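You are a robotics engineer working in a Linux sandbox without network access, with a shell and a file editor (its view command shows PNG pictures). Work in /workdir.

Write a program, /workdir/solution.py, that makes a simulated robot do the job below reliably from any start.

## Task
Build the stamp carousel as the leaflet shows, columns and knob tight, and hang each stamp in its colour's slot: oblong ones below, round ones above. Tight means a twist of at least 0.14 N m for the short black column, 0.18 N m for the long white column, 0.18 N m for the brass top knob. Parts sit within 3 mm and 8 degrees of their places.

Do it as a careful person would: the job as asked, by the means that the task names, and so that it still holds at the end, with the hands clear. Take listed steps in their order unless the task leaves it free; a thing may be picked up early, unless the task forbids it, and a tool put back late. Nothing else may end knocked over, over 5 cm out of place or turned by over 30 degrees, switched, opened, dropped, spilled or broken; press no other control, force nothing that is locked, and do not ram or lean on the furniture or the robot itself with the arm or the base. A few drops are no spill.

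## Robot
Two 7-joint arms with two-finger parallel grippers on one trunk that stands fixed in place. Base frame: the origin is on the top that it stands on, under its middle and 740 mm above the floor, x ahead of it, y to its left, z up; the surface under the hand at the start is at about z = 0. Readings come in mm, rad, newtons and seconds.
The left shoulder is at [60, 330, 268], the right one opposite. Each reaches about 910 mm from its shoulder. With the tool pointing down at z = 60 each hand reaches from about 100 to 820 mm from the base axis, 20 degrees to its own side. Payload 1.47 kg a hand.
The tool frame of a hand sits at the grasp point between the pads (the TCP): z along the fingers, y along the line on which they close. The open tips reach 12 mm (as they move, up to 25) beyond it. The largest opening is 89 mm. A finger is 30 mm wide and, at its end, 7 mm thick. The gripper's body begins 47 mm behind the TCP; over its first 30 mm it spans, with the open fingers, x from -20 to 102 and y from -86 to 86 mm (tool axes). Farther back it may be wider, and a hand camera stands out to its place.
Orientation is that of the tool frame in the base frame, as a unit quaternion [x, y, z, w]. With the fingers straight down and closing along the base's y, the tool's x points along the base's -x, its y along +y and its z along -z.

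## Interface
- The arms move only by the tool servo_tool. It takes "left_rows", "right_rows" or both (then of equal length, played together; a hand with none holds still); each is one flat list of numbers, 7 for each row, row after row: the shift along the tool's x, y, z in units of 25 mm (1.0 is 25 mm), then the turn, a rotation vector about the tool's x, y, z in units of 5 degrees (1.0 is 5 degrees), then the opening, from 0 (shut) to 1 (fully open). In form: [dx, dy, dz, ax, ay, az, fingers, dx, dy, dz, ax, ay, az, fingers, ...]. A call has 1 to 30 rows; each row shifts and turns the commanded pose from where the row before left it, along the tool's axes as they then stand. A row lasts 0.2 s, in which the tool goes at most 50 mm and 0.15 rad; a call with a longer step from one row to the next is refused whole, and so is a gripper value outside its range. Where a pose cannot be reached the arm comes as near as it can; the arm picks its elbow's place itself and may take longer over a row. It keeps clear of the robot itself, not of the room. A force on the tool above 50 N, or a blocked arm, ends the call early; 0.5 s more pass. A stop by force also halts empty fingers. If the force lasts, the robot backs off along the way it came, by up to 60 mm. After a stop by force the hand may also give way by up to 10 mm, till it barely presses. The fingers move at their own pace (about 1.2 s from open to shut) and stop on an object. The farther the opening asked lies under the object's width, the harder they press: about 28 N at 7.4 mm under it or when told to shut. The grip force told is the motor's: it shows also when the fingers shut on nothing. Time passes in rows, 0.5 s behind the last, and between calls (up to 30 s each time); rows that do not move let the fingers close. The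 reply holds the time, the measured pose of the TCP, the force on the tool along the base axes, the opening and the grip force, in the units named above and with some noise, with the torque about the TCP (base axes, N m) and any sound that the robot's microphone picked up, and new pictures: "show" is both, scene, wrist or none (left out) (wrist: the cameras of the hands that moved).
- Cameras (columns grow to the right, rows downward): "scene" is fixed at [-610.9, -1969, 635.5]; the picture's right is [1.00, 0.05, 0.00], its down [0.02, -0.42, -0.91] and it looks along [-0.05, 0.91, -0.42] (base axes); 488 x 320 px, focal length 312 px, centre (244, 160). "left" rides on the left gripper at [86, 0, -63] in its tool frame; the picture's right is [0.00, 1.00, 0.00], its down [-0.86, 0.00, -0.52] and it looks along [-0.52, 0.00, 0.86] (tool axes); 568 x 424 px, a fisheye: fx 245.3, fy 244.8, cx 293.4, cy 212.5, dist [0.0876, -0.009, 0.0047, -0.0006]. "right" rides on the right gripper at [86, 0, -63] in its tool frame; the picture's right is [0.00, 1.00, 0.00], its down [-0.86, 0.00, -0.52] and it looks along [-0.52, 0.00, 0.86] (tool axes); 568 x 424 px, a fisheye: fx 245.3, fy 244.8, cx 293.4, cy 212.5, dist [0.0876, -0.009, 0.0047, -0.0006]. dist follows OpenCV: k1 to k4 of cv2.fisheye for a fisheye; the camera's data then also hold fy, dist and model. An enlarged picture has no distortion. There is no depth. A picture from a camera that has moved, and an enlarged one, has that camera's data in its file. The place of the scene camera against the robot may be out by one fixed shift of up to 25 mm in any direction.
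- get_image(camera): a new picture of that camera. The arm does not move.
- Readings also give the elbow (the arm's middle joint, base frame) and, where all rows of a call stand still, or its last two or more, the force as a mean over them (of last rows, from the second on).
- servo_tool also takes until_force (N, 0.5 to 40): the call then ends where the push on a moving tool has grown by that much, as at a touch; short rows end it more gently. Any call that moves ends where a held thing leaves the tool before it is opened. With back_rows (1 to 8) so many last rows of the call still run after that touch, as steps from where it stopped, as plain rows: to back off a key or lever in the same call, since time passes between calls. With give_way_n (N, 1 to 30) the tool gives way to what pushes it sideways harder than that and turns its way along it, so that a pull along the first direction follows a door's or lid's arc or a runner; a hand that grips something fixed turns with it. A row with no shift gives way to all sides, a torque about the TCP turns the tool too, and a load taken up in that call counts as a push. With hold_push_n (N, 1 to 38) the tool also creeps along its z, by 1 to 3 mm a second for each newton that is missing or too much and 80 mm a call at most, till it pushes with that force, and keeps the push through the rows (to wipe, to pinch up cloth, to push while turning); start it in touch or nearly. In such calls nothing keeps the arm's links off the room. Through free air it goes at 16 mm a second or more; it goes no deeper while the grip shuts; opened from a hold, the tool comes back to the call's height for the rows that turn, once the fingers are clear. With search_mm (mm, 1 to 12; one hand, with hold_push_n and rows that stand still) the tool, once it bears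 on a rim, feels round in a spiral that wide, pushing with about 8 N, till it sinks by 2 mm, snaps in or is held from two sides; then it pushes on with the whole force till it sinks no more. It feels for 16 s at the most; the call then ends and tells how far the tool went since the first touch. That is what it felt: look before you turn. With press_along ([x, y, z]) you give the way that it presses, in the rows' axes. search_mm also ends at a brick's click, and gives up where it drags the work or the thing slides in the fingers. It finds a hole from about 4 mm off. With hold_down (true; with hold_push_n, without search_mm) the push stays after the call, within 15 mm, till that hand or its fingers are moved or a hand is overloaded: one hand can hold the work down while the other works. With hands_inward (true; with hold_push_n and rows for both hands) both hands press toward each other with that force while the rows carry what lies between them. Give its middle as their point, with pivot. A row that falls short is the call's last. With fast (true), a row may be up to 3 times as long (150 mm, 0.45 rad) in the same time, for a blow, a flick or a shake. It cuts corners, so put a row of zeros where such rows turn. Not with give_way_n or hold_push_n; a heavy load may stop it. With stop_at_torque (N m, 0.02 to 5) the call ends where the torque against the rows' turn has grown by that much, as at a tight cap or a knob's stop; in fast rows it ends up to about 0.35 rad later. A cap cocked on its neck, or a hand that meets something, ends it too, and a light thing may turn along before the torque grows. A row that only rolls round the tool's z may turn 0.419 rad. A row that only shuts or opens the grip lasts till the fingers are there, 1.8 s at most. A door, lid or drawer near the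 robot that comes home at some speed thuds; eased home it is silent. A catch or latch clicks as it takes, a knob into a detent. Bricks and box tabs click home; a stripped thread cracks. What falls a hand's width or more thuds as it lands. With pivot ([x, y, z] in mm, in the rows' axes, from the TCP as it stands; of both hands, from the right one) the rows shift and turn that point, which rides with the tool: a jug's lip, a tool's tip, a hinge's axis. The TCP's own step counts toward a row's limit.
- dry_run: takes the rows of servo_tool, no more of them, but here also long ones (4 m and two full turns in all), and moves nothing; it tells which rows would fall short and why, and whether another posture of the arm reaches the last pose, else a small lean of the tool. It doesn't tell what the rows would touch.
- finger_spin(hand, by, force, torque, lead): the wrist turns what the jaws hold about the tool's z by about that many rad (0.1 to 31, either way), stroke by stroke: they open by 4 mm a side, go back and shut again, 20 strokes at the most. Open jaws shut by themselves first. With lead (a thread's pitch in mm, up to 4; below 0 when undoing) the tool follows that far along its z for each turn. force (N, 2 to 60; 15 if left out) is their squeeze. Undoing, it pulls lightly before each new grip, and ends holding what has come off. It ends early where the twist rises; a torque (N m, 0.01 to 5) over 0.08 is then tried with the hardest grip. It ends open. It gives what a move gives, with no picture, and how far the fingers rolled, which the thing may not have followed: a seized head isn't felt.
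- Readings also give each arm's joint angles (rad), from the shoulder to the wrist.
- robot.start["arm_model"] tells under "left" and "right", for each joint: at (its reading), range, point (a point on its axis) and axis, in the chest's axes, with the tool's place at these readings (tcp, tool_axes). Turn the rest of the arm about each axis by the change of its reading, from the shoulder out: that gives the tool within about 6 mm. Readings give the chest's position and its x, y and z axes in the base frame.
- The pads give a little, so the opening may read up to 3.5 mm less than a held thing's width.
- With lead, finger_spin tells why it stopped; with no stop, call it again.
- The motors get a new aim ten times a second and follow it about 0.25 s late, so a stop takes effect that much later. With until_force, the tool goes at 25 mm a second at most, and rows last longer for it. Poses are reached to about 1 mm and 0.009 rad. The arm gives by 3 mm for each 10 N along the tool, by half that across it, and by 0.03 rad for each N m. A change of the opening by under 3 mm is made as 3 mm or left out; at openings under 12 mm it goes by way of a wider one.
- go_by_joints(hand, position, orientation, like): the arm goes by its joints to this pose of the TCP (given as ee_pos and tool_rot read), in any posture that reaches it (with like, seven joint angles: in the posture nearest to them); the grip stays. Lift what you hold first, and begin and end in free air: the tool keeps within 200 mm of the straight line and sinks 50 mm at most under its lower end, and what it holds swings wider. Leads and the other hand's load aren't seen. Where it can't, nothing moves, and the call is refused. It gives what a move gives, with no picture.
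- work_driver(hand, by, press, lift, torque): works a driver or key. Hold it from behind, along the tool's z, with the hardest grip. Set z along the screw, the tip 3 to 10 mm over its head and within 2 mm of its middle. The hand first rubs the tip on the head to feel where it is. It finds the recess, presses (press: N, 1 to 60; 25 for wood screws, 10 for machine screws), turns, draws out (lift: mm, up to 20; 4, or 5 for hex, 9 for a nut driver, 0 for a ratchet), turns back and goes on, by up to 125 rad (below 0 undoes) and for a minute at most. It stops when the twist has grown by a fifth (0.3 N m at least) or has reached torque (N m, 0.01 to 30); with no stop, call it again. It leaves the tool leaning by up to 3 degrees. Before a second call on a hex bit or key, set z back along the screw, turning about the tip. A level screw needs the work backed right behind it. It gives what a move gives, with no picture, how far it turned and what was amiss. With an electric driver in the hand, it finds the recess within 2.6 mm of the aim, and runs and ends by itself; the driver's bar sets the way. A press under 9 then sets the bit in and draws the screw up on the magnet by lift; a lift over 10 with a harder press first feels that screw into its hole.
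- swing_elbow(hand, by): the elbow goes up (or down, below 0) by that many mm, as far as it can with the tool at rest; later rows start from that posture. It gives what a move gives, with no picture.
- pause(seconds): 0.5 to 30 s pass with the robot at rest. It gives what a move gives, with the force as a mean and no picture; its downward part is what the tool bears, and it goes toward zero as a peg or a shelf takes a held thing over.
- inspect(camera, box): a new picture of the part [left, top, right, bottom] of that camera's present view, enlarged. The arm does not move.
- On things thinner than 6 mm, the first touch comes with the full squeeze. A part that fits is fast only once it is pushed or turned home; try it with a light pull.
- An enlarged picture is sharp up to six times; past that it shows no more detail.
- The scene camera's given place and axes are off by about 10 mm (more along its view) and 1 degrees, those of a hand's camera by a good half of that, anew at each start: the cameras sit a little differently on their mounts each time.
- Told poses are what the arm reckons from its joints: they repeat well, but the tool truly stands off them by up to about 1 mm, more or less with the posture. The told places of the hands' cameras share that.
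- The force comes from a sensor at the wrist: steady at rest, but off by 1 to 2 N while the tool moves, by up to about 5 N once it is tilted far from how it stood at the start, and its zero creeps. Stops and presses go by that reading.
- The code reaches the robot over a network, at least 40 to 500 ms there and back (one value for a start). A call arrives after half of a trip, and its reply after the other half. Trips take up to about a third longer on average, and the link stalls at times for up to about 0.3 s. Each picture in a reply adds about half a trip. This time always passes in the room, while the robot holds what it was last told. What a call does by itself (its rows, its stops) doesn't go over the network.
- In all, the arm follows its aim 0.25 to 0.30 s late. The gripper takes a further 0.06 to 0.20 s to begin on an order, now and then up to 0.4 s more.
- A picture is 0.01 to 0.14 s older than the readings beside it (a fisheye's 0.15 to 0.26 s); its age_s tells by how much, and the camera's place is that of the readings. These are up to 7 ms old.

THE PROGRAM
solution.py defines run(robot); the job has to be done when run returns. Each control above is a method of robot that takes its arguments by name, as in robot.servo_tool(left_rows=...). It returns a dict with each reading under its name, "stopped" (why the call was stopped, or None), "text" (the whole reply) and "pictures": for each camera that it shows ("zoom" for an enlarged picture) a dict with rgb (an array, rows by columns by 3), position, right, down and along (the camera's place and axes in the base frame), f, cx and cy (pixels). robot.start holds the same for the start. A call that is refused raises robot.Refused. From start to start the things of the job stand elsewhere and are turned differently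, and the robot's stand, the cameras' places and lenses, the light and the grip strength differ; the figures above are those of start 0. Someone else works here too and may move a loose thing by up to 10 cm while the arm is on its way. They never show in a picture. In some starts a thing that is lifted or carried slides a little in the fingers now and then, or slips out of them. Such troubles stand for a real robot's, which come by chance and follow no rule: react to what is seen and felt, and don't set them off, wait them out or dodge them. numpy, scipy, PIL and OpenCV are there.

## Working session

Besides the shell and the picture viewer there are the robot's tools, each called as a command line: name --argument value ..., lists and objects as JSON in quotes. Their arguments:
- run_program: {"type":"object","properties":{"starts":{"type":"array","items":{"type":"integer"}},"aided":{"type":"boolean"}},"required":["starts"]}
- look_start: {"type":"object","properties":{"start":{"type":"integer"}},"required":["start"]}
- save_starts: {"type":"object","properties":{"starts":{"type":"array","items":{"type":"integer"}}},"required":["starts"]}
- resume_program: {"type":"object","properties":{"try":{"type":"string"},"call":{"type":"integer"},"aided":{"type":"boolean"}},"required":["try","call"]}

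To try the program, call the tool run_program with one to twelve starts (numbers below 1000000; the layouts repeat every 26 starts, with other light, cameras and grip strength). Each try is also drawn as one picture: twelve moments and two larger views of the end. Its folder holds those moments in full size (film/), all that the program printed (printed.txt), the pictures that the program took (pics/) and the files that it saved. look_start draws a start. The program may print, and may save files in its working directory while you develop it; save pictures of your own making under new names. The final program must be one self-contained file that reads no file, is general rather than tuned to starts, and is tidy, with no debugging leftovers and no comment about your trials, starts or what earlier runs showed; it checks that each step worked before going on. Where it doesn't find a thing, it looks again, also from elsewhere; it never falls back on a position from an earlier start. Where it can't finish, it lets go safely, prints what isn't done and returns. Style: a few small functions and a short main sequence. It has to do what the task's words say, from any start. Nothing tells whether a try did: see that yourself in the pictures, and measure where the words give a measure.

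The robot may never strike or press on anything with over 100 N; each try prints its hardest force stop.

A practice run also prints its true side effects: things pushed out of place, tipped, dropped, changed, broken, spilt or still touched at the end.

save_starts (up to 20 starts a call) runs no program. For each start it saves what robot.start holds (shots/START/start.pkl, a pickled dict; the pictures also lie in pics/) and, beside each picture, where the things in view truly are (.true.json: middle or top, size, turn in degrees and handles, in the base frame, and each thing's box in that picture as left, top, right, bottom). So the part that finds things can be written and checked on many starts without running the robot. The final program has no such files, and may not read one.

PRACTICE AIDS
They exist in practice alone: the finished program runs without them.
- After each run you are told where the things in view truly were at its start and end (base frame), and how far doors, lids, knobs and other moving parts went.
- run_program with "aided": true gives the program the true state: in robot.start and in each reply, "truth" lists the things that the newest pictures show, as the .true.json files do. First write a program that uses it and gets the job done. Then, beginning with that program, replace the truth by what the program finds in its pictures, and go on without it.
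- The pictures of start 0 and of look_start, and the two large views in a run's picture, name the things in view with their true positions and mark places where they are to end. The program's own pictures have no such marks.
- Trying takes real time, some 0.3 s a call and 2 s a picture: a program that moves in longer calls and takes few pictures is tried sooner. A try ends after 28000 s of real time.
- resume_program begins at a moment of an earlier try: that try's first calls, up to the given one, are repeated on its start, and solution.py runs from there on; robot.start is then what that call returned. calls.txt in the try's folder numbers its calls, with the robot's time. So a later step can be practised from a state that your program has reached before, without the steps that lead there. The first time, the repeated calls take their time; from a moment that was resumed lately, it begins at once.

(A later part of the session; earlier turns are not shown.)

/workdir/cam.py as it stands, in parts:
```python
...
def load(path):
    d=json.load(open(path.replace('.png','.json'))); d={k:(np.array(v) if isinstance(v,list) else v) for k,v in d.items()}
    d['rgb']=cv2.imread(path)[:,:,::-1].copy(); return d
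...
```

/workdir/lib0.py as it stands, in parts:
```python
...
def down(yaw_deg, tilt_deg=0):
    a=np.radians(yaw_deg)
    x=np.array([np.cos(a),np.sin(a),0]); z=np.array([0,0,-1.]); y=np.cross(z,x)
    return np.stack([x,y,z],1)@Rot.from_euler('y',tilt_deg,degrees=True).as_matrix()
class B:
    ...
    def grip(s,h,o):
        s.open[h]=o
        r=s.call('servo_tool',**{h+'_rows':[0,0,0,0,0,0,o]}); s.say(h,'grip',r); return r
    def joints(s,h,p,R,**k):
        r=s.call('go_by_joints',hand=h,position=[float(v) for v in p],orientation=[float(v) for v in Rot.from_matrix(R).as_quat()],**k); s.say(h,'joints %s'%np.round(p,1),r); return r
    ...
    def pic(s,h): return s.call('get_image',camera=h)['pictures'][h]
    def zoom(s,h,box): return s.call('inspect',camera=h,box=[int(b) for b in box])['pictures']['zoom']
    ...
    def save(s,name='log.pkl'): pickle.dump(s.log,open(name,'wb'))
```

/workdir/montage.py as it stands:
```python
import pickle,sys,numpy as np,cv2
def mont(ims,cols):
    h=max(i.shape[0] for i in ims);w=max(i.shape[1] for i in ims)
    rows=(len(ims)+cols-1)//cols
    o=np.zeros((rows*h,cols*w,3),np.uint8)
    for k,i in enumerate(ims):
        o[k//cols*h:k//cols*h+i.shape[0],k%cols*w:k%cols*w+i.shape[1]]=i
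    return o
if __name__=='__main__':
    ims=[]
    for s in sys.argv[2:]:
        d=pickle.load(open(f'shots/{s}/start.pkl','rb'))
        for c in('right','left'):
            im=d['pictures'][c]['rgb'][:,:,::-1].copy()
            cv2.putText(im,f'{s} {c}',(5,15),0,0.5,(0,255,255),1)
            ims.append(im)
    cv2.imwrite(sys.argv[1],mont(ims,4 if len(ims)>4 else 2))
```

View /workdir/v/t1.png

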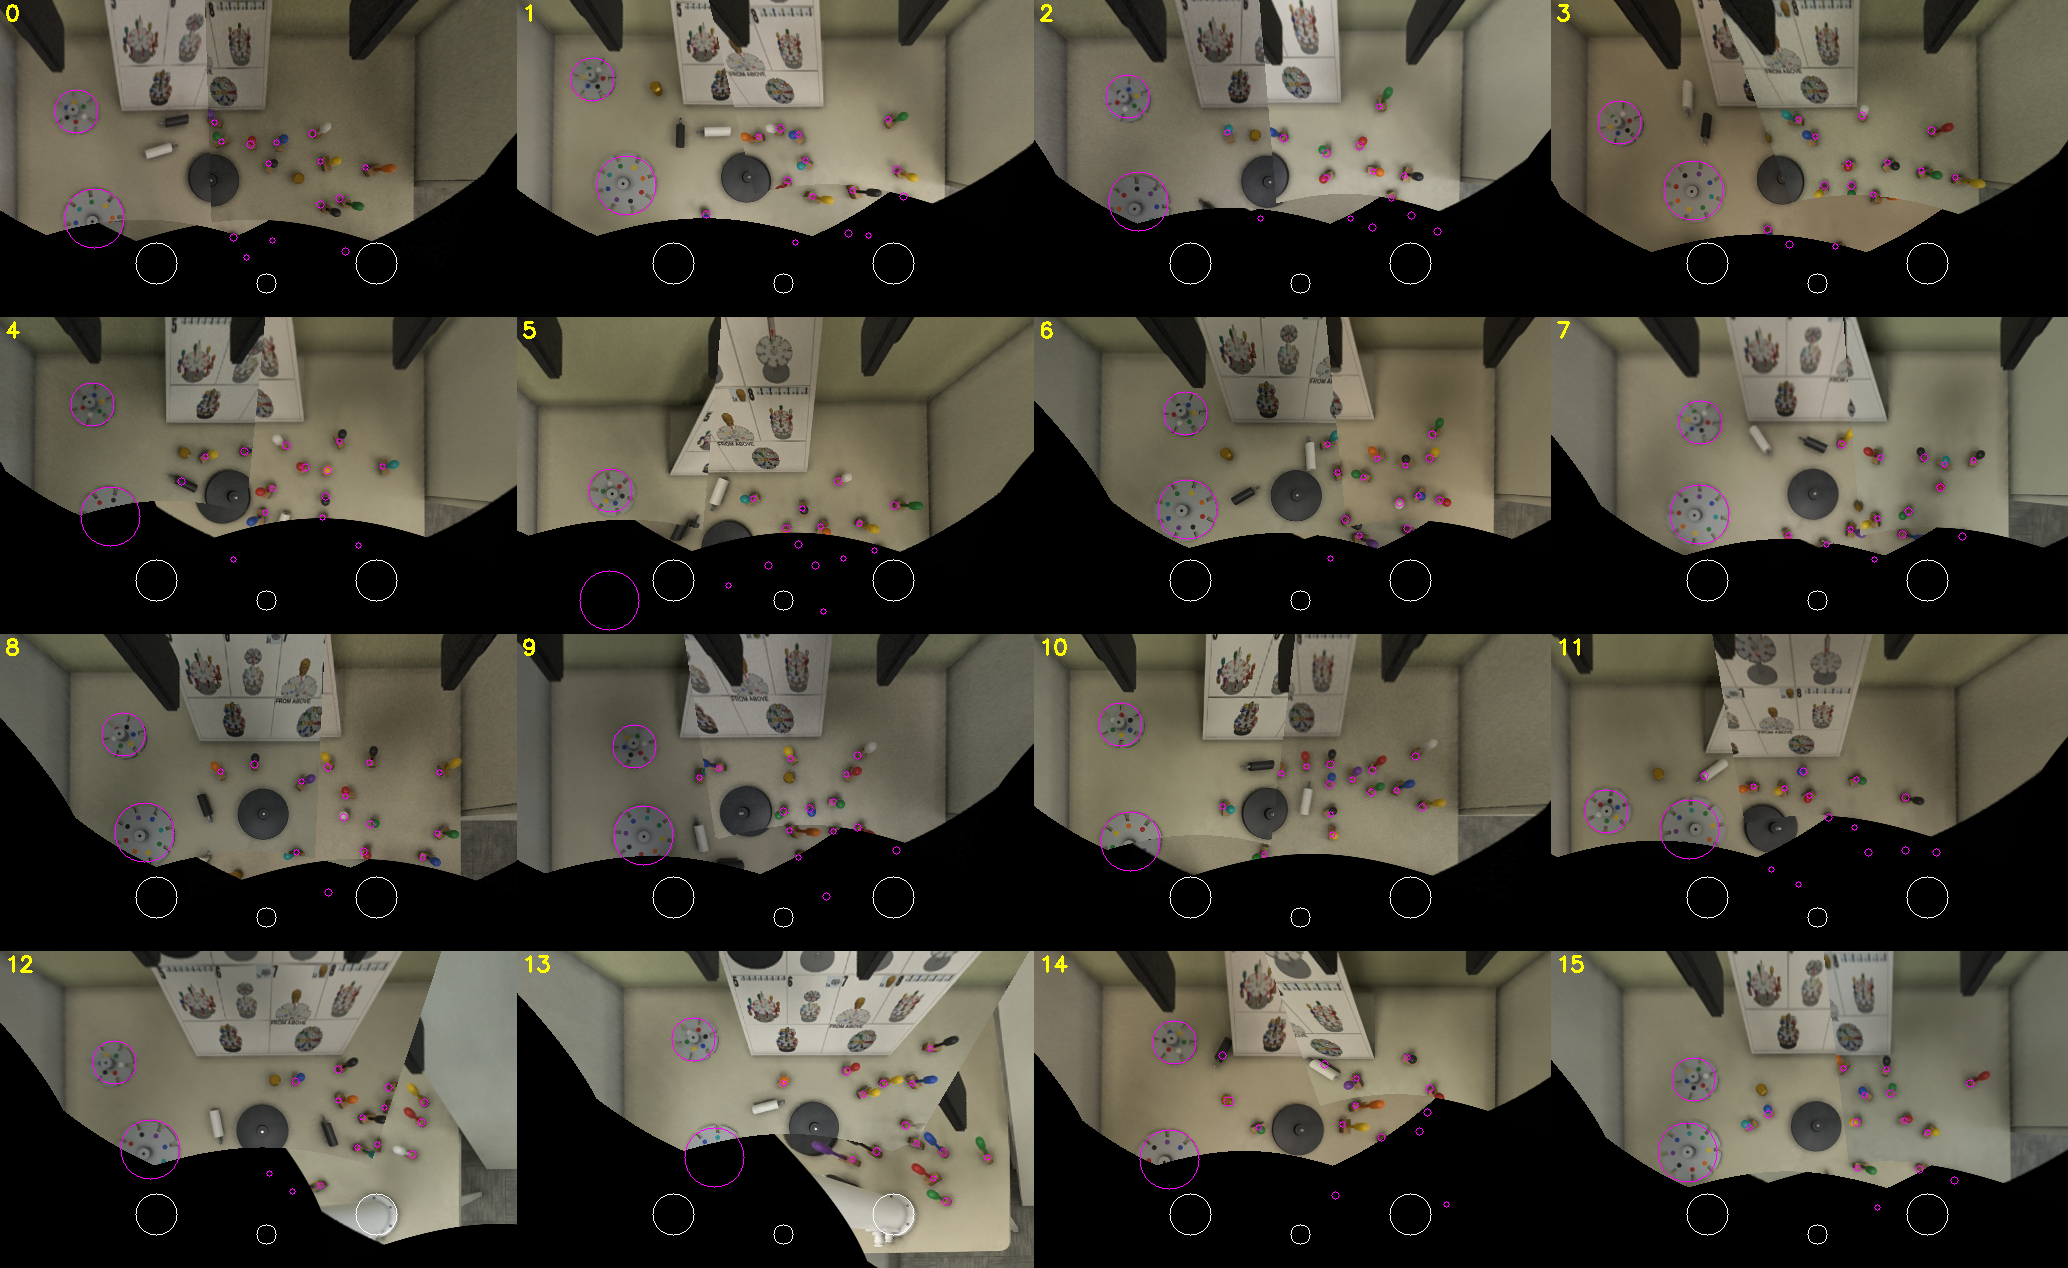

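View /workdir/v/t2.png

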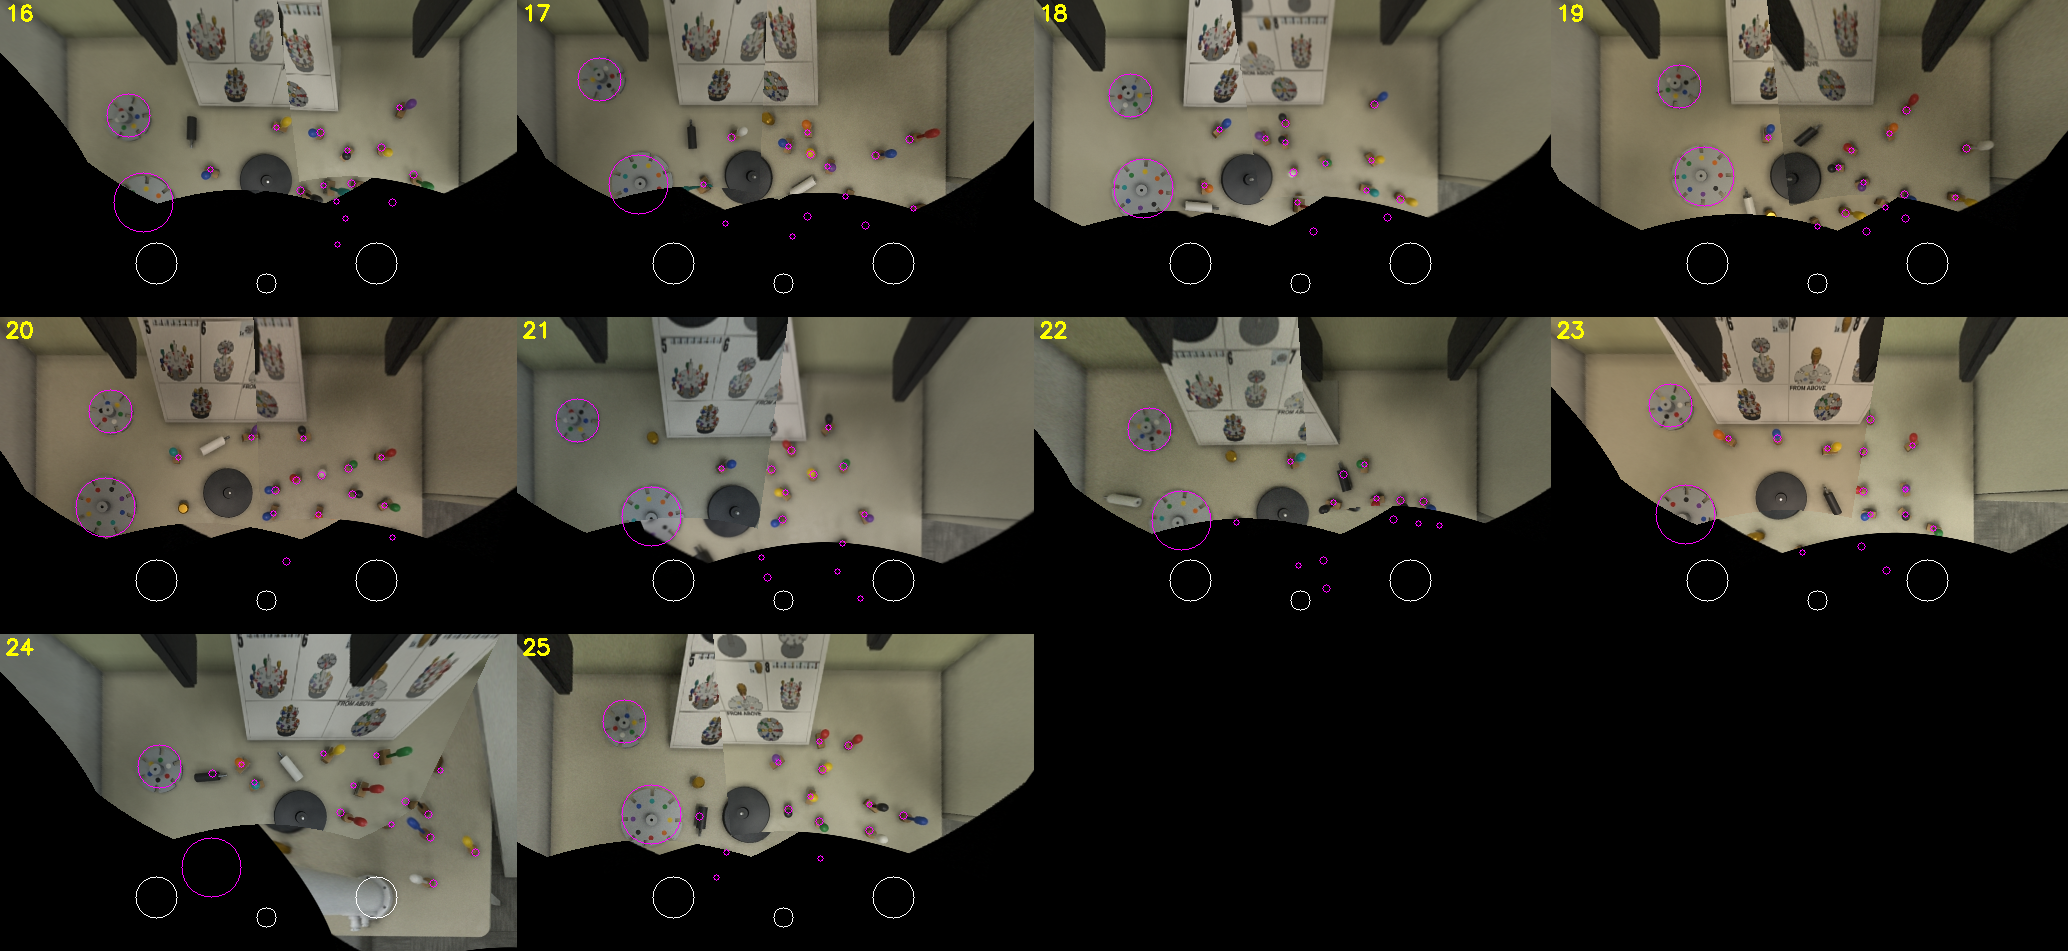

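```bash
cd /workdir; cat > kin.py <<'E'
import numpy as np, pickle
from scipy.spatial.transform import Rotation as Rot
def rot(axis,a):
    x,y,z=axis; K=np.array([[0,-z,y],[z,0,-x],[-y,x,0]])
    return np.eye(3)+np.sin(a)*K+(1-np.cos(a))*K@K
class Kin:
    def __init__(s,start,h):
        m=start['arm_model'][h]; c=np.array(start['chest position'])
        s.q0=np.array(m['at']); s.lim=np.array(m['range']); s.pt=np.array(m['point'])+c; s.ax=np.array(m['axis']); s.ax/=np.linalg.norm(s.ax,axis=1)[:,None]
        s.tcp=np.array(m['tcp'])+c; s.R=np.array(m['tool_axes']).T
    def fk(s,q):
        R=np.eye(3); t=np.zeros(3); P=[];A=[]
        for i in range(7):
            P.append(R@s.pt[i]+t); A.append(R@s.ax[i])
            r=rot(s.ax[i],q[i]-s.q0[i]); t=t+R@(s.pt[i]-r@s.pt[i]); R=R@r
        return R@s.tcp+t,R@s.R,np.array(P),np.array(A)
    def ik(s,p,R,q,free=(0,1,3,4,5,6)):
        q=np.array(q,float); free=list(free)
        for _ in range(40):
            p1,R1,P,A=s.fk(q)
            e=np.r_[(p-p1)/300,Rot.from_matrix(R@R1.T).as_rotvec()]
            if np.abs(e).max()<1e-3:
                return (q+np.pi-[0,0,0,1.5,0,.7,0])%(2*np.pi)-np.pi+[0,0,0,1.5,0,.7,0]
            J=np.vstack([np.cross(A,p1-P).T/300,A.T])[:,free]
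            d=np.linalg.solve(J.T@J+1e-4*np.eye(len(free)),J.T@e)
            q[free]+=d*min(1,.5/np.abs(d).max())
if __name__=='__main__':
    from lib0 import down
    np.set_printoptions(precision=2,suppress=True,linewidth=150)
    d=pickle.load(open('shots/1/start.pkl','rb'))
    for h in('left','right'):
        k=Kin(d,h); print(k.lim.T)
        print(k.fk(np.zeros(7)))
    k=Kin(d,'right')
    for z in(25,65,130,200,260):
      for r in (100,120,140,160,180,200,300,500,650,700,720):
        q=k.ik(np.array([60+r,-330,z]),down(0),[0,0,0,2,0,1,0])
        print(z,r,q, None if q is None else ((q>k.lim[:,0])&(q<k.lim[:,1])).all())
E
python3 kin.py
```

```text
[[-3.05 -2.02 -3.05 -0.05 -3.05 -1.66 -3.05]
 [ 3.05  2.06  3.05  3.16  3.05  3.11  3.05]]
(array([ -40.86,  329.95, 1150.3 ]), array([[-1., -0., -0.],
       [ 0., -1., -0.],
       [-0., -0.,  1.]]), array([[  60.1 ,  330.  ,  268.  ],
       [  60.1 ,  330.  ,  268.  ],
       [  60.04,  329.99,  561.03],
       [ 112.65,  329.97,  561.06],
       [  35.15,  330.04,  903.52],
       [  35.15,  330.04,  903.52],
       [ -40.87,  330.  , 1000.5 ]]), array([[ 0.,  0., -1.],
       [ 0.,  1.,  0.],
       [ 0., -0., -1.],
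       [ 0.,  1.,  0.],
       [ 0., -0., -1.],
       [ 0.,  1.,  0.],
       [ 0.,  0., -1.]]))
[[-3.05 -2.02 -3.05 -0.05 -3.05 -1.66 -3.05]
 [ 3.05  2.06  3.05  3.16  3.05  3.11  3.05]]
(array([ -40.75, -329.81, 1150.27]), array([[-1., -0.,  0.],
       [ 0., -1.,  0.],
       [ 0.,  0.,  1.]]), array([[  60.1 , -330.  ,  268.  ],
       [  60.1 , -330.  ,  268.  ],
       [  60.14, -330.03,  561.02],
       [ 112.63, -330.  ,  561.01],
       [  35.18, -329.98,  903.47],
       [  35.18, -329.98,  903.47],
       [ -40.82, -329.92, 1000.47]]), array([[ 0.,  0.,  1.],
       [-0.,  1.,  0.],
       [ 0., -0.,  1.],
       [ 0.,  1., -0.],
       [ 0.,  0.,  1.],
       [ 0.,  1., -0.],
       [ 0.,  0.,  1.]]))
25 100 None None
25 120 None None
25 140 [-0.   -1.17  0.    3.43 -0.    0.88 -0.  ] False
25 160 [-0.   -0.81  0.    3.34 -0.    0.61 -0.  ] False
25 180 [-0.   -0.61  0.    3.26 -0.    0.49 -0.  ] False
25 200 [-0.   -0.47  0.    3.19 -0.    0.42 -0.  ] False
25 300 [-0.   -0.08  0.    2.86 -0.    0.36 -0.  ] True
25 500 [-0.    0.43  0.    2.13 -0.    0.59 -0.  ] True
25 650 [-0.    0.86  0.    1.37  0.    0.91 -0.  ] True
25 700 [-0.    1.08  0.    0.96  0.    1.1  -0.  ] True
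25 720 [-0.    1.25  0.    0.65  0.    1.24 -0.  ] True
65 100 None None
65 120 [-0.   -1.94  0.    3.44 -0.    1.64 -0.  ] False
65 140 [-0.   -1.45  0.    3.37 -0.    1.22 -0.  ] False
65 160 [-0.   -1.13  0.    3.3  -0.    0.97 -0.  ] False
65 180 [-0.   -0.91  0.    3.23 -0.    0.82 -0.  ] False
65 200 [-0.   -0.74  0.    3.17 -0.    0.71 -0.  ] False
65 300 [-0.   -0.24  0.    2.84 -0.    0.54 -0.  ] True
65 500 [-0.    0.34  0.    2.12 -0.    0.69 -0.  ] True
65 650 [-0.    0.79  0.    1.36  0.    0.99 -0.  ] True
65 700 [-0.    1.03  0.    0.94  0.    1.17 -0.  ] True
65 720 [-0.    1.21  0.    0.61  0.    1.32 -0.  ] True
130 100 [-0.   -1.87  0.    3.24 -0.    1.78 -0.  ] False
130 120 [-0.   -1.67  0.    3.22 -0.    1.59 -0.  ] False
130 140 [-0.   -1.47  0.    3.19 -0.    1.42 -0.  ] False
130 160 [-0.   -1.29  0.    3.15 -0.    1.28 -0.  ] True
130 180 [-0.   -1.12  0.    3.1  -0.    1.16 -0.  ] True
130 200 [-0.   -0.97  0.    3.05 -0.    1.06 -0.  ] True
130 300 [-0.   -0.44  0.    2.77 -0.    0.82 -0.  ] True
130 500 [-0.    0.22  0.    2.07 -0.    0.86 -0.  ] True
130 650 [-0.    0.71  0.    1.3   0.    1.12 -0.  ] True
130 700 [-0.    0.98  0.    0.84  0.    1.32 -0.  ] True
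130 720 None None
200 100 [-0.   -1.63  0.    3.   -0.    1.77 -0.  ] True
200 120 [-0.   -1.51  0.    2.99 -0.    1.67 -0.  ] True
200 140 [-0.   -1.39  0.    2.97 -0.    1.56 -0.  ] True
200 160 [-0.   -1.27  0.    2.94 -0.    1.47 -0.  ] True
200 180 [-0.   -1.16  0.    2.91 -0.    1.38 -0.  ] True
200 200 [-0.   -1.04  0.    2.88 -0.    1.31 -0.  ] True
200 300 [-0.   -0.57  0.    2.64 -0.    1.07 -0.  ] True
200 500 [-0.    0.13  0.    1.97 -0.    1.04 -0.  ] True
200 650 [-0.    0.67  0.    1.18  0.    1.3  -0.  ] True
200 700 [-0.    1.1   0.    0.42  0.    1.62 -0.  ] True
200 720 None None
260 100 [-0.   -1.49  0.    2.8  -0.    1.83 -0.  ] True
260 120 [-0.   -1.4   0.    2.79 -0.    1.75 -0.  ] True
260 140 [-0.   -1.31  0.    2.78 -0.    1.67 -0.  ] True
260 160 [-0.   -1.21  0.    2.76 -0.    1.6  -0.  ] True
260 180 [-0.   -1.12  0.    2.73 -0.    1.53 -0.  ] True
260 200 [-0.   -1.03  0.    2.7  -0.    1.47 -0.  ] True
260 300 [-0.   -0.61  0.    2.5  -0.    1.26 -0.  ] True
260 500 [-0.    0.08  0.    1.85 -0.    1.21 -0.  ] True
260 650 [-0.    0.68  0.    0.98  0.    1.48 -0.  ] True
260 700 None None
260 720 None None
```

```bash
cd /workdir; cat > body.py <<'E'
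def run(robot):
    b=B(robot)
    t=time.time()
    try:
        L='left';R_='right'
        b.zoom('scene',[300,0,488,180])
        b.joints(R_,[450,-330,330],down(90),like=[0,0,0,2,0,1,1.5])
        b.joints(L,[450,330,330],down(-90),like=[0,0,0,2,0,1,1.5])
        b.pic(L); b.pic(R_)
        b.joints(L,[450,330,330],down(0),like=[0,0,0,2,0,1,0])
        b.joints(R_,[450,-330,330],down(0),like=[0,0,0,2,0,1,0])
        b.pic(L); b.pic(R_)
        b.zoom('scene',[300,0,488,180])
        b.joints(L,[400,200,300],down(45,-20),like=[0,0,0,2,0,1,0])
        b.pic(L)
        b.joints(L,[400,330,300],down(90),like=[0,0,0,2,0,1,1.5])
        b.joints(R_,[400,50,250],down(0),like=[0.8,0,0,2,0,1,0])
        b.pic(L)
        b.joints(L,[400,230,250],down(90,-30),like=[0,0,0,2,0,1,1.5])
        b.pic(L); b.zoom(L,[150,100,430,380])
        b.grip(R_,.45); b.zoom(L,[150,100,430,380])
        b.joints(R_,[400,50,250],down(-90),like=[0.8,0,0,2,0,1,2.3])
        b.pic(L); b.zoom(L,[150,100,430,380])
        b.grip(R_,0); b.zoom(L,[150,100,430,380])
        b.grip(R_,1); b.zoom(L,[150,100,430,380])
    finally:
        b.save(); print(time.time()-t)
E
cat lib0.py body.py > solution.py
cat > show.py <<'E'
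import cv2,sys,glob,os
from montage import mont
run=sys.argv[1]
d=sorted(glob.glob(f'runs/{run}*'))[0]
fs=sorted(glob.glob(d+'/pics/*.png'),key=lambda f:int(os.path.basename(f).split('_')[0]))
a=int(sys.argv[2]) if len(sys.argv)>2 else 1; b=int(sys.argv[3]) if len(sys.argv)>3 else 10**6
kind=sys.argv[4] if len(sys.argv)>4 else ''
fs=[f for f in fs if a<=int(os.path.basename(f).split('_')[0])<=b and kind in os.path.basename(f)]
ims=[cv2.imread(f) for f in fs]
for i,f in zip(ims,fs): cv2.putText(i,f.split('/')[-1],(5,18),0,0.6,(0,255,255),2)
m=mont(ims,min(len(ims),4 if len(ims)>9 else 3))
s=min(1,1700/m.shape[1],1500/m.shape[0])
cv2.imwrite('v/a.png',cv2.resize(m,None,fx=s,fy=s,interpolation=cv2.INTER_AREA)); print(len(ims))
E
```

```text
(no output)
```

run_program --starts '[1]'

```text
start 1: the program ran to its end; ended at 29 s after 27 calls; force stops 0; side effects: none; picture: runs/005_start1/film.png
truly, at the start (base frame, mm): large slotted disc middle [295.0, 473.0, 8.0], turned -118.0 degrees; red oblong stamp middle [123.0, -36.0, 33.0], turned -24.0 degrees; orange oblong stamp middle [442.0, 75.0, 33.0], turned 100.0 degrees; yellow oblong stamp middle [260.0, -85.0, 33.0], turned -120.0 degrees; green oblong stamp middle [491.0, -315.0, 33.0], turned 133.0 degrees; teal oblong stamp middle [370.0, -65.0, 33.0], turned -118.0 degrees; blue oblong stamp middle [447.0, -44.0, 33.0], turned 38.0 degrees; purple oblong stamp middle [143.0, -253.0, 33.0], turned -85.0 degrees; black oblong stamp middle [280.0, -206.0, 33.0], turned 23.0 degrees; small slotted disc middle [613.0, 575.0, 8.0], turned -93.0 degrees; red round stamp middle [310.0, -11.0, 33.0], turned 13.0 degrees; white round stamp middle [464.0, 11.0, 33.0], turned 73.0 degrees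; green round stamp middle [149.0, -193.0, 33.0], turned -128.0 degrees; yellow round stamp middle [341.0, -339.0, 33.0], turned 155.0 degrees; blue round stamp middle [208.0, 232.0, 33.0], turned -107.0 degrees; black round stamp middle [260.0, -360.0, 33.0], turned 3.0 degrees
truly, at the end (base frame, mm): large slotted disc middle [295.0, 473.0, 8.0], turned -118.0 degrees; red oblong stamp middle [123.0, -36.0, 33.0], turned -24.0 degrees; orange oblong stamp middle [442.0, 75.0, 33.0], turned 100.0 degrees; yellow oblong stamp middle [260.0, -85.0, 33.0], turned -120.0 degrees; green oblong stamp middle [491.0, -315.0, 33.0], turned 133.0 degrees; teal oblong stamp middle [370.0, -65.0, 33.0], turned -118.0 degrees; blue oblong stamp middle [447.0, -44.0, 33.0], turned 38.0 degrees; purple oblong stamp middle [143.0, -253.0, 33.0], turned -85.0 degrees; black oblong stamp middle [280.0, -206.0, 33.0], turned 23.0 degrees; small slotted disc middle [613.0, 575.0, 8.0], turned -93.0 degrees; red round stamp middle [310.0, -11.0, 33.0], turned 13.0 degrees; white round stamp middle [464.0, 11.0, 33.0], turned 73.0 degrees; green round stamp middle [149.0, -193.0, 33.0], turned -128.0 degrees; yellow round stamp middle [341.0, -339.0, 33.0], turned 155.0 degrees; blue round stamp middle [208.0, 232.0, 33.0], turned -107.0 degrees; black round stamp middle [260.0, -360.0, 33.0], turned 3.0 degrees
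0.002]  hardest press of base, trunk or arm so far: 87 N stops so far: 1
12.7 right joints [ 450 -330  330]: p[449.3, -329.9, 329.8] q[1.0, -0.001, 0.0, 0.001] F[0.0, 0.0, 0.0] T[0.01, 0.0, 0.0] w88.8 g0.2 j[-0.01, -0.305, 0.01, 2.061, 0.0, 1.384, 0.002]  hardest press of base, trunk or arm so far: 87 N stops so far: 1
14.6 left joints [400 200 300]: p[400.1, 200.0, 300.0] q[0.91, 0.377, -0.161, 0.066] F[-0.3, 0.7, -0.8] T[-0.13, -0.01, 0.04] w88.8 g0.2 j[-0.562, -0.305, 0.641, 2.068, 0.431, 1.576, 0.766]  hardest press of base, trunk or arm so far: 87 N stops so far: 1
16.4 left joints [400 330 300]: p[399.7, 329.9, 300.0] q[0.708, 0.707, -0.001, 0.0] F[0.1, -0.2, -0.3] T[0.04, 0.0, 0.0] w88.8 g0.1 j[-0.016, -0.473, 0.012, 2.283, 0.009, 1.333, 1.562]  hardest press of base, trunk or arm so far: 87 N stops so far: 1
19.0 right joints [400  50 250]: p[400.1, 50.8, 250.4] q[1.0, 0.0, 0.001, -0.001] F[0.0, 0.1, 0.0] T[0.0, -0.01, 0.0] w88.8 g0.1 j[1.609, 0.171, -0.824, 1.831, 0.134, 1.194, 0.745]  hardest press of base, trunk or arm so far: 87 N stops so far: 1
20.4 left joints [400 230 250]: p[399.5, 230.1, 249.4] q[0.683, 0.684, -0.183, 0.18] F[-0.7, 1.1, -0.7] T[-0.19, -0.09, 0.05] w88.8 g0.0 j[0.243, -0.445, -0.232, 2.471, 0.468, 1.136, 1.398]  hardest press of base, trunk or arm so far: 87 N stops so far: 1
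22.2 right grip: p[400.2, 50.5, 250.3] q[1.0, 0.0, 0.001, -0.001] F[0.0, 0.1, -0.1] T[0.0, -0.01, 0.0] w39.9 g0.0 j[1.607, 0.171, -0.822, 1.831, 0.134, 1.194, 0.744]  right joints allow a turn about the tool's z of: [2.793, -3.84] hardest press of base, trunk or arm so far: 87 N stops so far: 1
25.0 right joints [400  50 250]: p[399.8, 50.5, 250.3] q[-0.706, 0.708, -0.001, 0.0] F[-0.2, 0.1, -0.2] T[-0.01, -0.04, 0.0] w39.9 g0.0 j[1.019, 0.122, -0.187, 1.831, 0.023, 1.19, 2.4]  hardest press of base, trunk or arm so far: 87 N stops so far: 1
26.6 right grip: p[399.9, 50.5, 250.4] q[-0.707, 0.708, -0.001, 0.0] F[-0.1, -0.1, -0.1] T[0.01, -0.01, 0.0] w0.0 g22.8 j[1.019, 0.122, -0.187, 1.831, 0.023, 1.19, 2.398]  right joints allow a turn about the tool's z of: [0.698, -5.411] hardest press of base, trunk or arm so far: 87 N stops so far: 1
28.9 right grip: p[399.9, 50.5, 250.3] q[-0.707, 0.708, -0.001, 0.0] F[-0.1, 0.1, -0.3] T[-0.01, -0.03, 0.0] w88.8 g0.0 j[1.019, 0.122, -0.187, 1.833, 0.023, 1.19, 2.398]  right joints allow a turn about the tool's z of: [0.698, -5.411] hardest press of base, trunk or arm so far: 87 N stops so far: 1
22.86176586151123
```

```bash
cd /workdir; cut -c1-400 runs/005_start1/printed.txt | head -5; python3 show.py 005
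```

```text
2.7 right joints [ 450 -330  330]: p[436.7, -164.9, 248.4] q[0.509, 0.849, -0.142, -0.012] F[0.2, 0.1, 0.2] T[-0.01, 0.02, -0.01] w88.8 g0.0 j[-0.934, 0.565, 1.7, 1.916, -0.581, 1.634, -1.131] stopped (right hand): the arm was blocked (forearm on something outside); the commanded pose is now the measured one the right forearm leant on something, up to 174 N hardest press of base, trunk or arm so f
6.5 left joints [450 330 330]: p[449.9, 330.0, 329.8] q[0.708, -0.706, 0.0, -0.001] F[0.1, 0.1, -0.2] T[0.01, 0.01, 0.01] w88.8 g0.0 j[-1.443, 1.084, 2.18, 1.976, -0.859, 1.854, -0.775]  the right forearm leant on something, up to 17 N hardest press of base, trunk or arm so far: 87 N stops so far: 1
9.9 left joints [450 330 330]: p[450.3, 330.1, 330.3] q[1.0, -0.001, -0.001, -0.002] F[-0.1, 0.1, -0.2] T[0.0, -0.02, 0.0] w88.8 g0.1 j[0.005, -0.3, -0.002, 2.054, -0.003, 1.389, 0.002]  hardest press of base, trunk or arm so far: 87 N stops so far: 1
12.7 right joints [ 450 -330  330]: p[449.3, -329.9, 329.8] q[1.0, -0.001, 0.0, 0.001] F[0.0, 0.0, 0.0] T[0.01, 0.0, 0.0] w88.8 g0.2 j[-0.01, -0.305, 0.01, 2.061, 0.0, 1.384, 0.002]  hardest press of base, trunk or arm so far: 87 N stops so far: 1
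14.6 left joints [400 200 300]: p[400.1, 200.0, 300.0] q[0.91, 0.377, -0.161, 0.066] F[-0.3, 0.7, -0.8] T[-0.13, -0.01, 0.04] w88.8 g0.2 j[-0.562, -0.305, 0.641, 2.068, 0.431, 1.576, 0.766]  hardest press of base, trunk or arm so far: 87 N stops so far: 1
15
```

View /workdir/v/a.png

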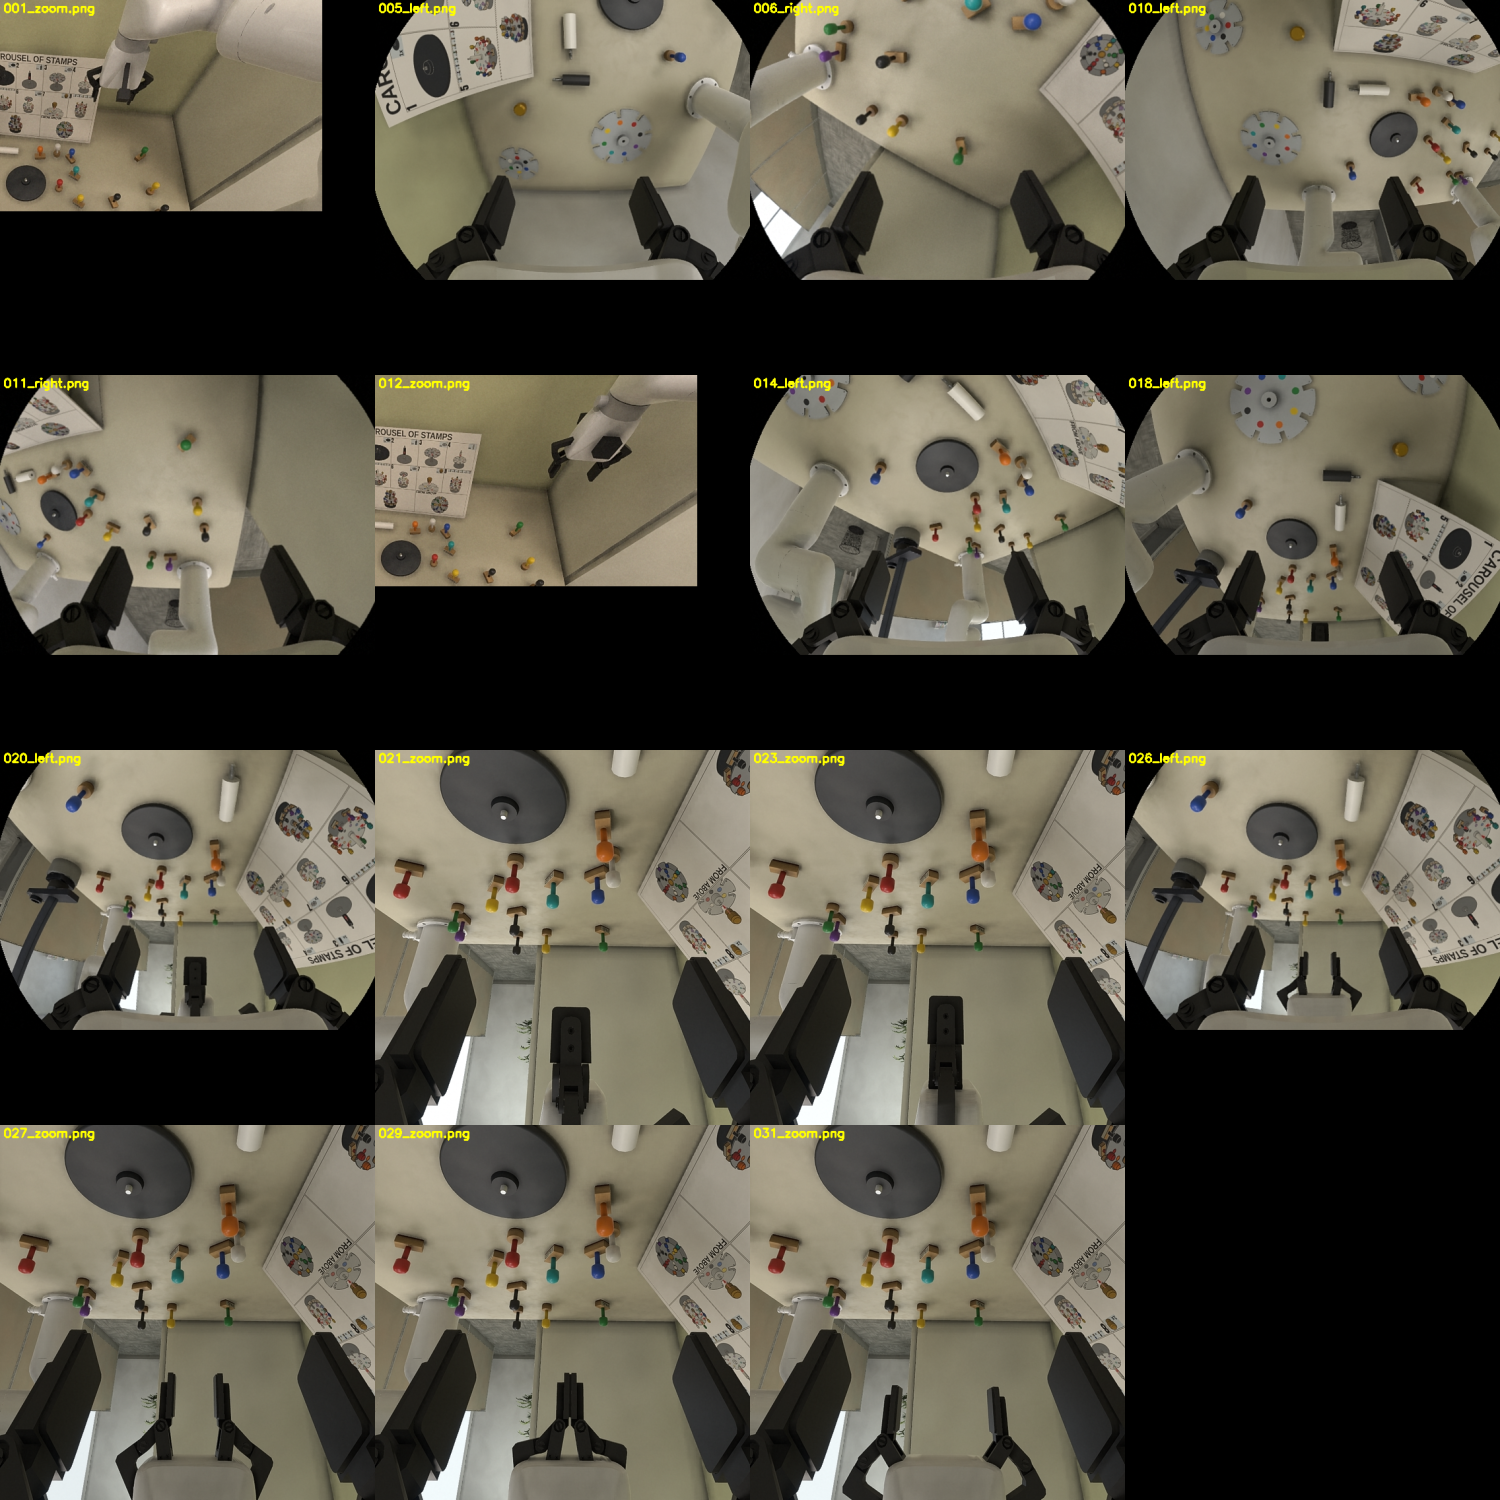

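View /workdir/runs/005_start1/film.png

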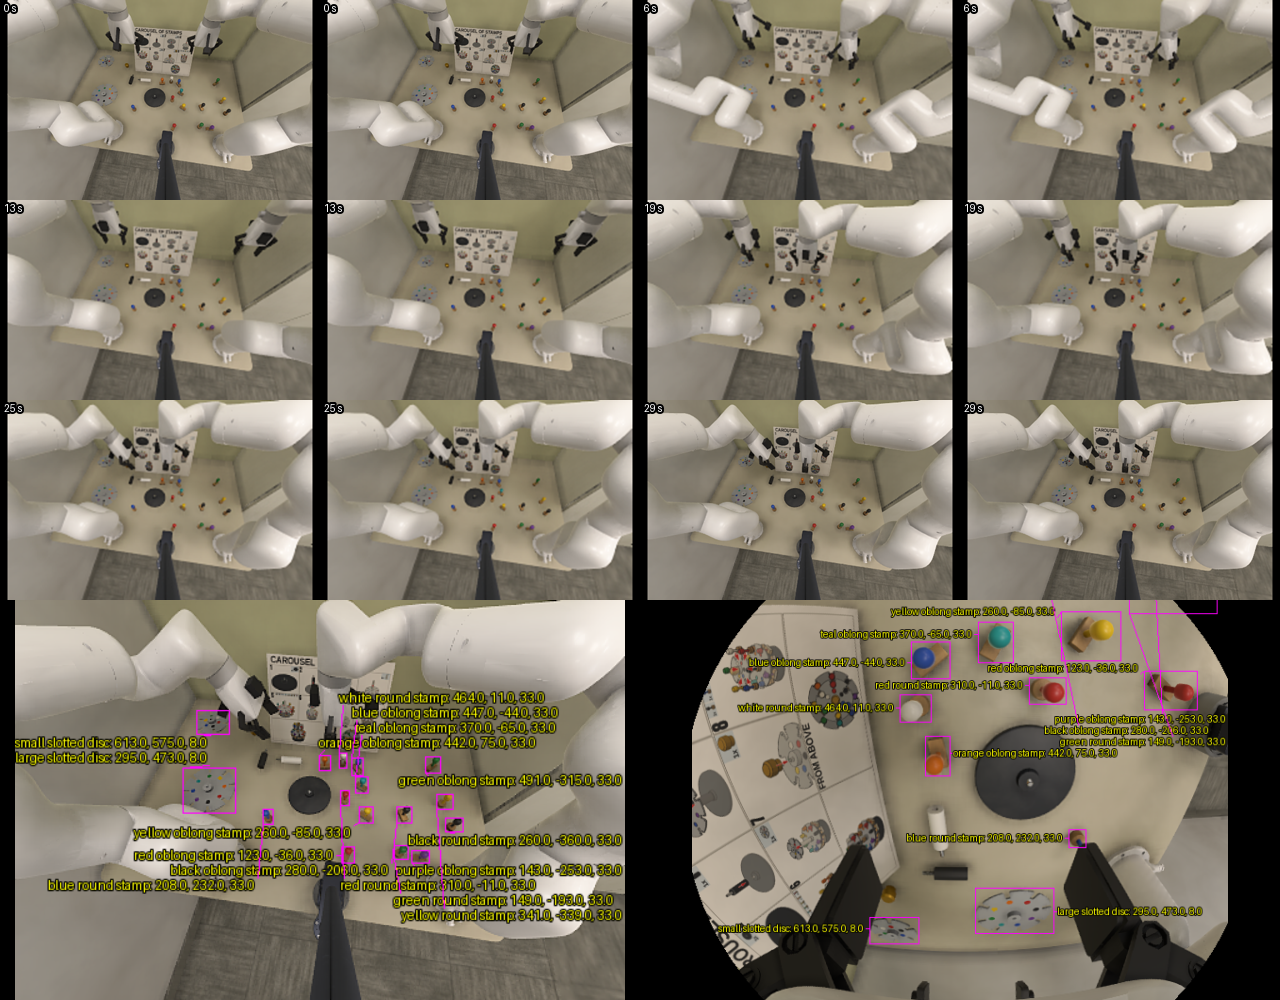

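```bash
cd /workdir; ls; python3 - <<'E'
import pickle,numpy as np,cv2
from montage import mont
ims=[]
for s in range(26):
    d=pickle.load(open(f'/workdir/shots/{s}/start.pkl','rb'))
    p=d['pictures']['scene']; print(s,p['position'],p['along'],p['rgb'].shape,p['f'])
    im=p['rgb'][:,:,::-1].copy(); cv2.putText(im,str(s),(5,20),0,0.7,(0,255,255),2); ims.append(cv2.resize(im,(400,262)))
cv2.imwrite('v/a.png',mont(ims[:20],4))
E
```

```text
body.py
cam.py
kin.py
lib0.py
montage.py
pics
runs
shots
show.py
solution.py
start0
topview.py
v
0 [ -610.9 -1969.    635.5] [-0.0489  0.9081 -0.416 ] (320, 488, 3) 312.4
1 [-77.4  11.4 754. ] [ 0.4668  0.0644 -0.882 ] (320, 488, 3) 191.1
2 [ -874.8 -2315.3   714.1] [ 0.1413  0.9177 -0.3714] (320, 488, 3) 439.6
3 [ -637.2 -2145.8  1217.1] [ 0.0466  0.7732 -0.6324] (320, 488, 3) 410.0
4 [-1061.9   437.6  1508.5] [ 0.4237 -0.4422 -0.7905] (320, 488, 3) 282.9
5 [-92.9  28.7 746.5] [ 0.3522  0.151  -0.9237] (320, 488, 3) 236.9
6 [-76.6   1.8 754.1] [ 0.472   0.0102 -0.8815] (320, 488, 3) 183.0
7 [-1362.6 -2523.2  1108.3] [ 0.388   0.7785 -0.4934] (320, 488, 3) 439.6
8 [-876.1  411.2 1566.1] [ 0.3281 -0.4431 -0.8343] (320, 488, 3) 289.9
9 [-80.2   3.7 751.3] [ 0.4416  0.0202 -0.897 ] (320, 488, 3) 183.1
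10 [-1046.4   504.6  1495.7] [ 0.4089 -0.4545 -0.7913] (320, 488, 3) 284.8
11 [ -719.3 -1960.9   548.8] [-0.0189  0.9272 -0.374 ] (320, 488, 3) 298.9
12 [ -986.5 -2322.9   849.4] [ 0.2289  0.8557 -0.4642] (320, 488, 3) 420.2
13 [-1120.9 -2075.6   522.7] [ 0.3453  0.84   -0.4185] (320, 488, 3) 354.3
14 [-1211.2   430.2  1319.3] [ 0.519  -0.5241 -0.6752] (320, 488, 3) 281.4
15 [-76.8  10.5 754.5] [ 0.4723  0.0589 -0.8795] (320, 488, 3) 183.6
16 [-76.8  11.9 754.5] [ 0.4719  0.0677 -0.879 ] (320, 488, 3) 193.4
17 [-77.8  10.1 753.5] [ 0.4629  0.0569 -0.8846] (320, 488, 3) 231.5
18 [-1207.8 -2562.2   812.8] [ 0.3067  0.8893 -0.3391] (320, 488, 3) 439.6
19 [ -852.3 -2055.3   517.1] [ 0.1133  0.9241 -0.3649] (320, 488, 3) 352.7
20 [-1102.7 -2692.4   635.7] [ 0.2481  0.9379 -0.2425] (320, 488, 3) 439.6
21 [-82.3   5.6 749.9] [ 0.4241  0.0305 -0.9051] (320, 488, 3) 222.1
22 [ -740.9 -2097.4   483.8] [-0.013   0.9489 -0.3154] (320, 488, 3) 313.9
23 [-1178.9 -2508.9  1145.7] [ 0.3024  0.8169 -0.4912] (320, 488, 3) 439.6
24 [-1652.  -2289.3  1353.8] [ 0.5228  0.5982 -0.6073] (320, 488, 3) 382.1
25 [ -694.  -1973.8   790.4] [ 0.0261  0.8553 -0.5174] (320, 488, 3) 341.0
```

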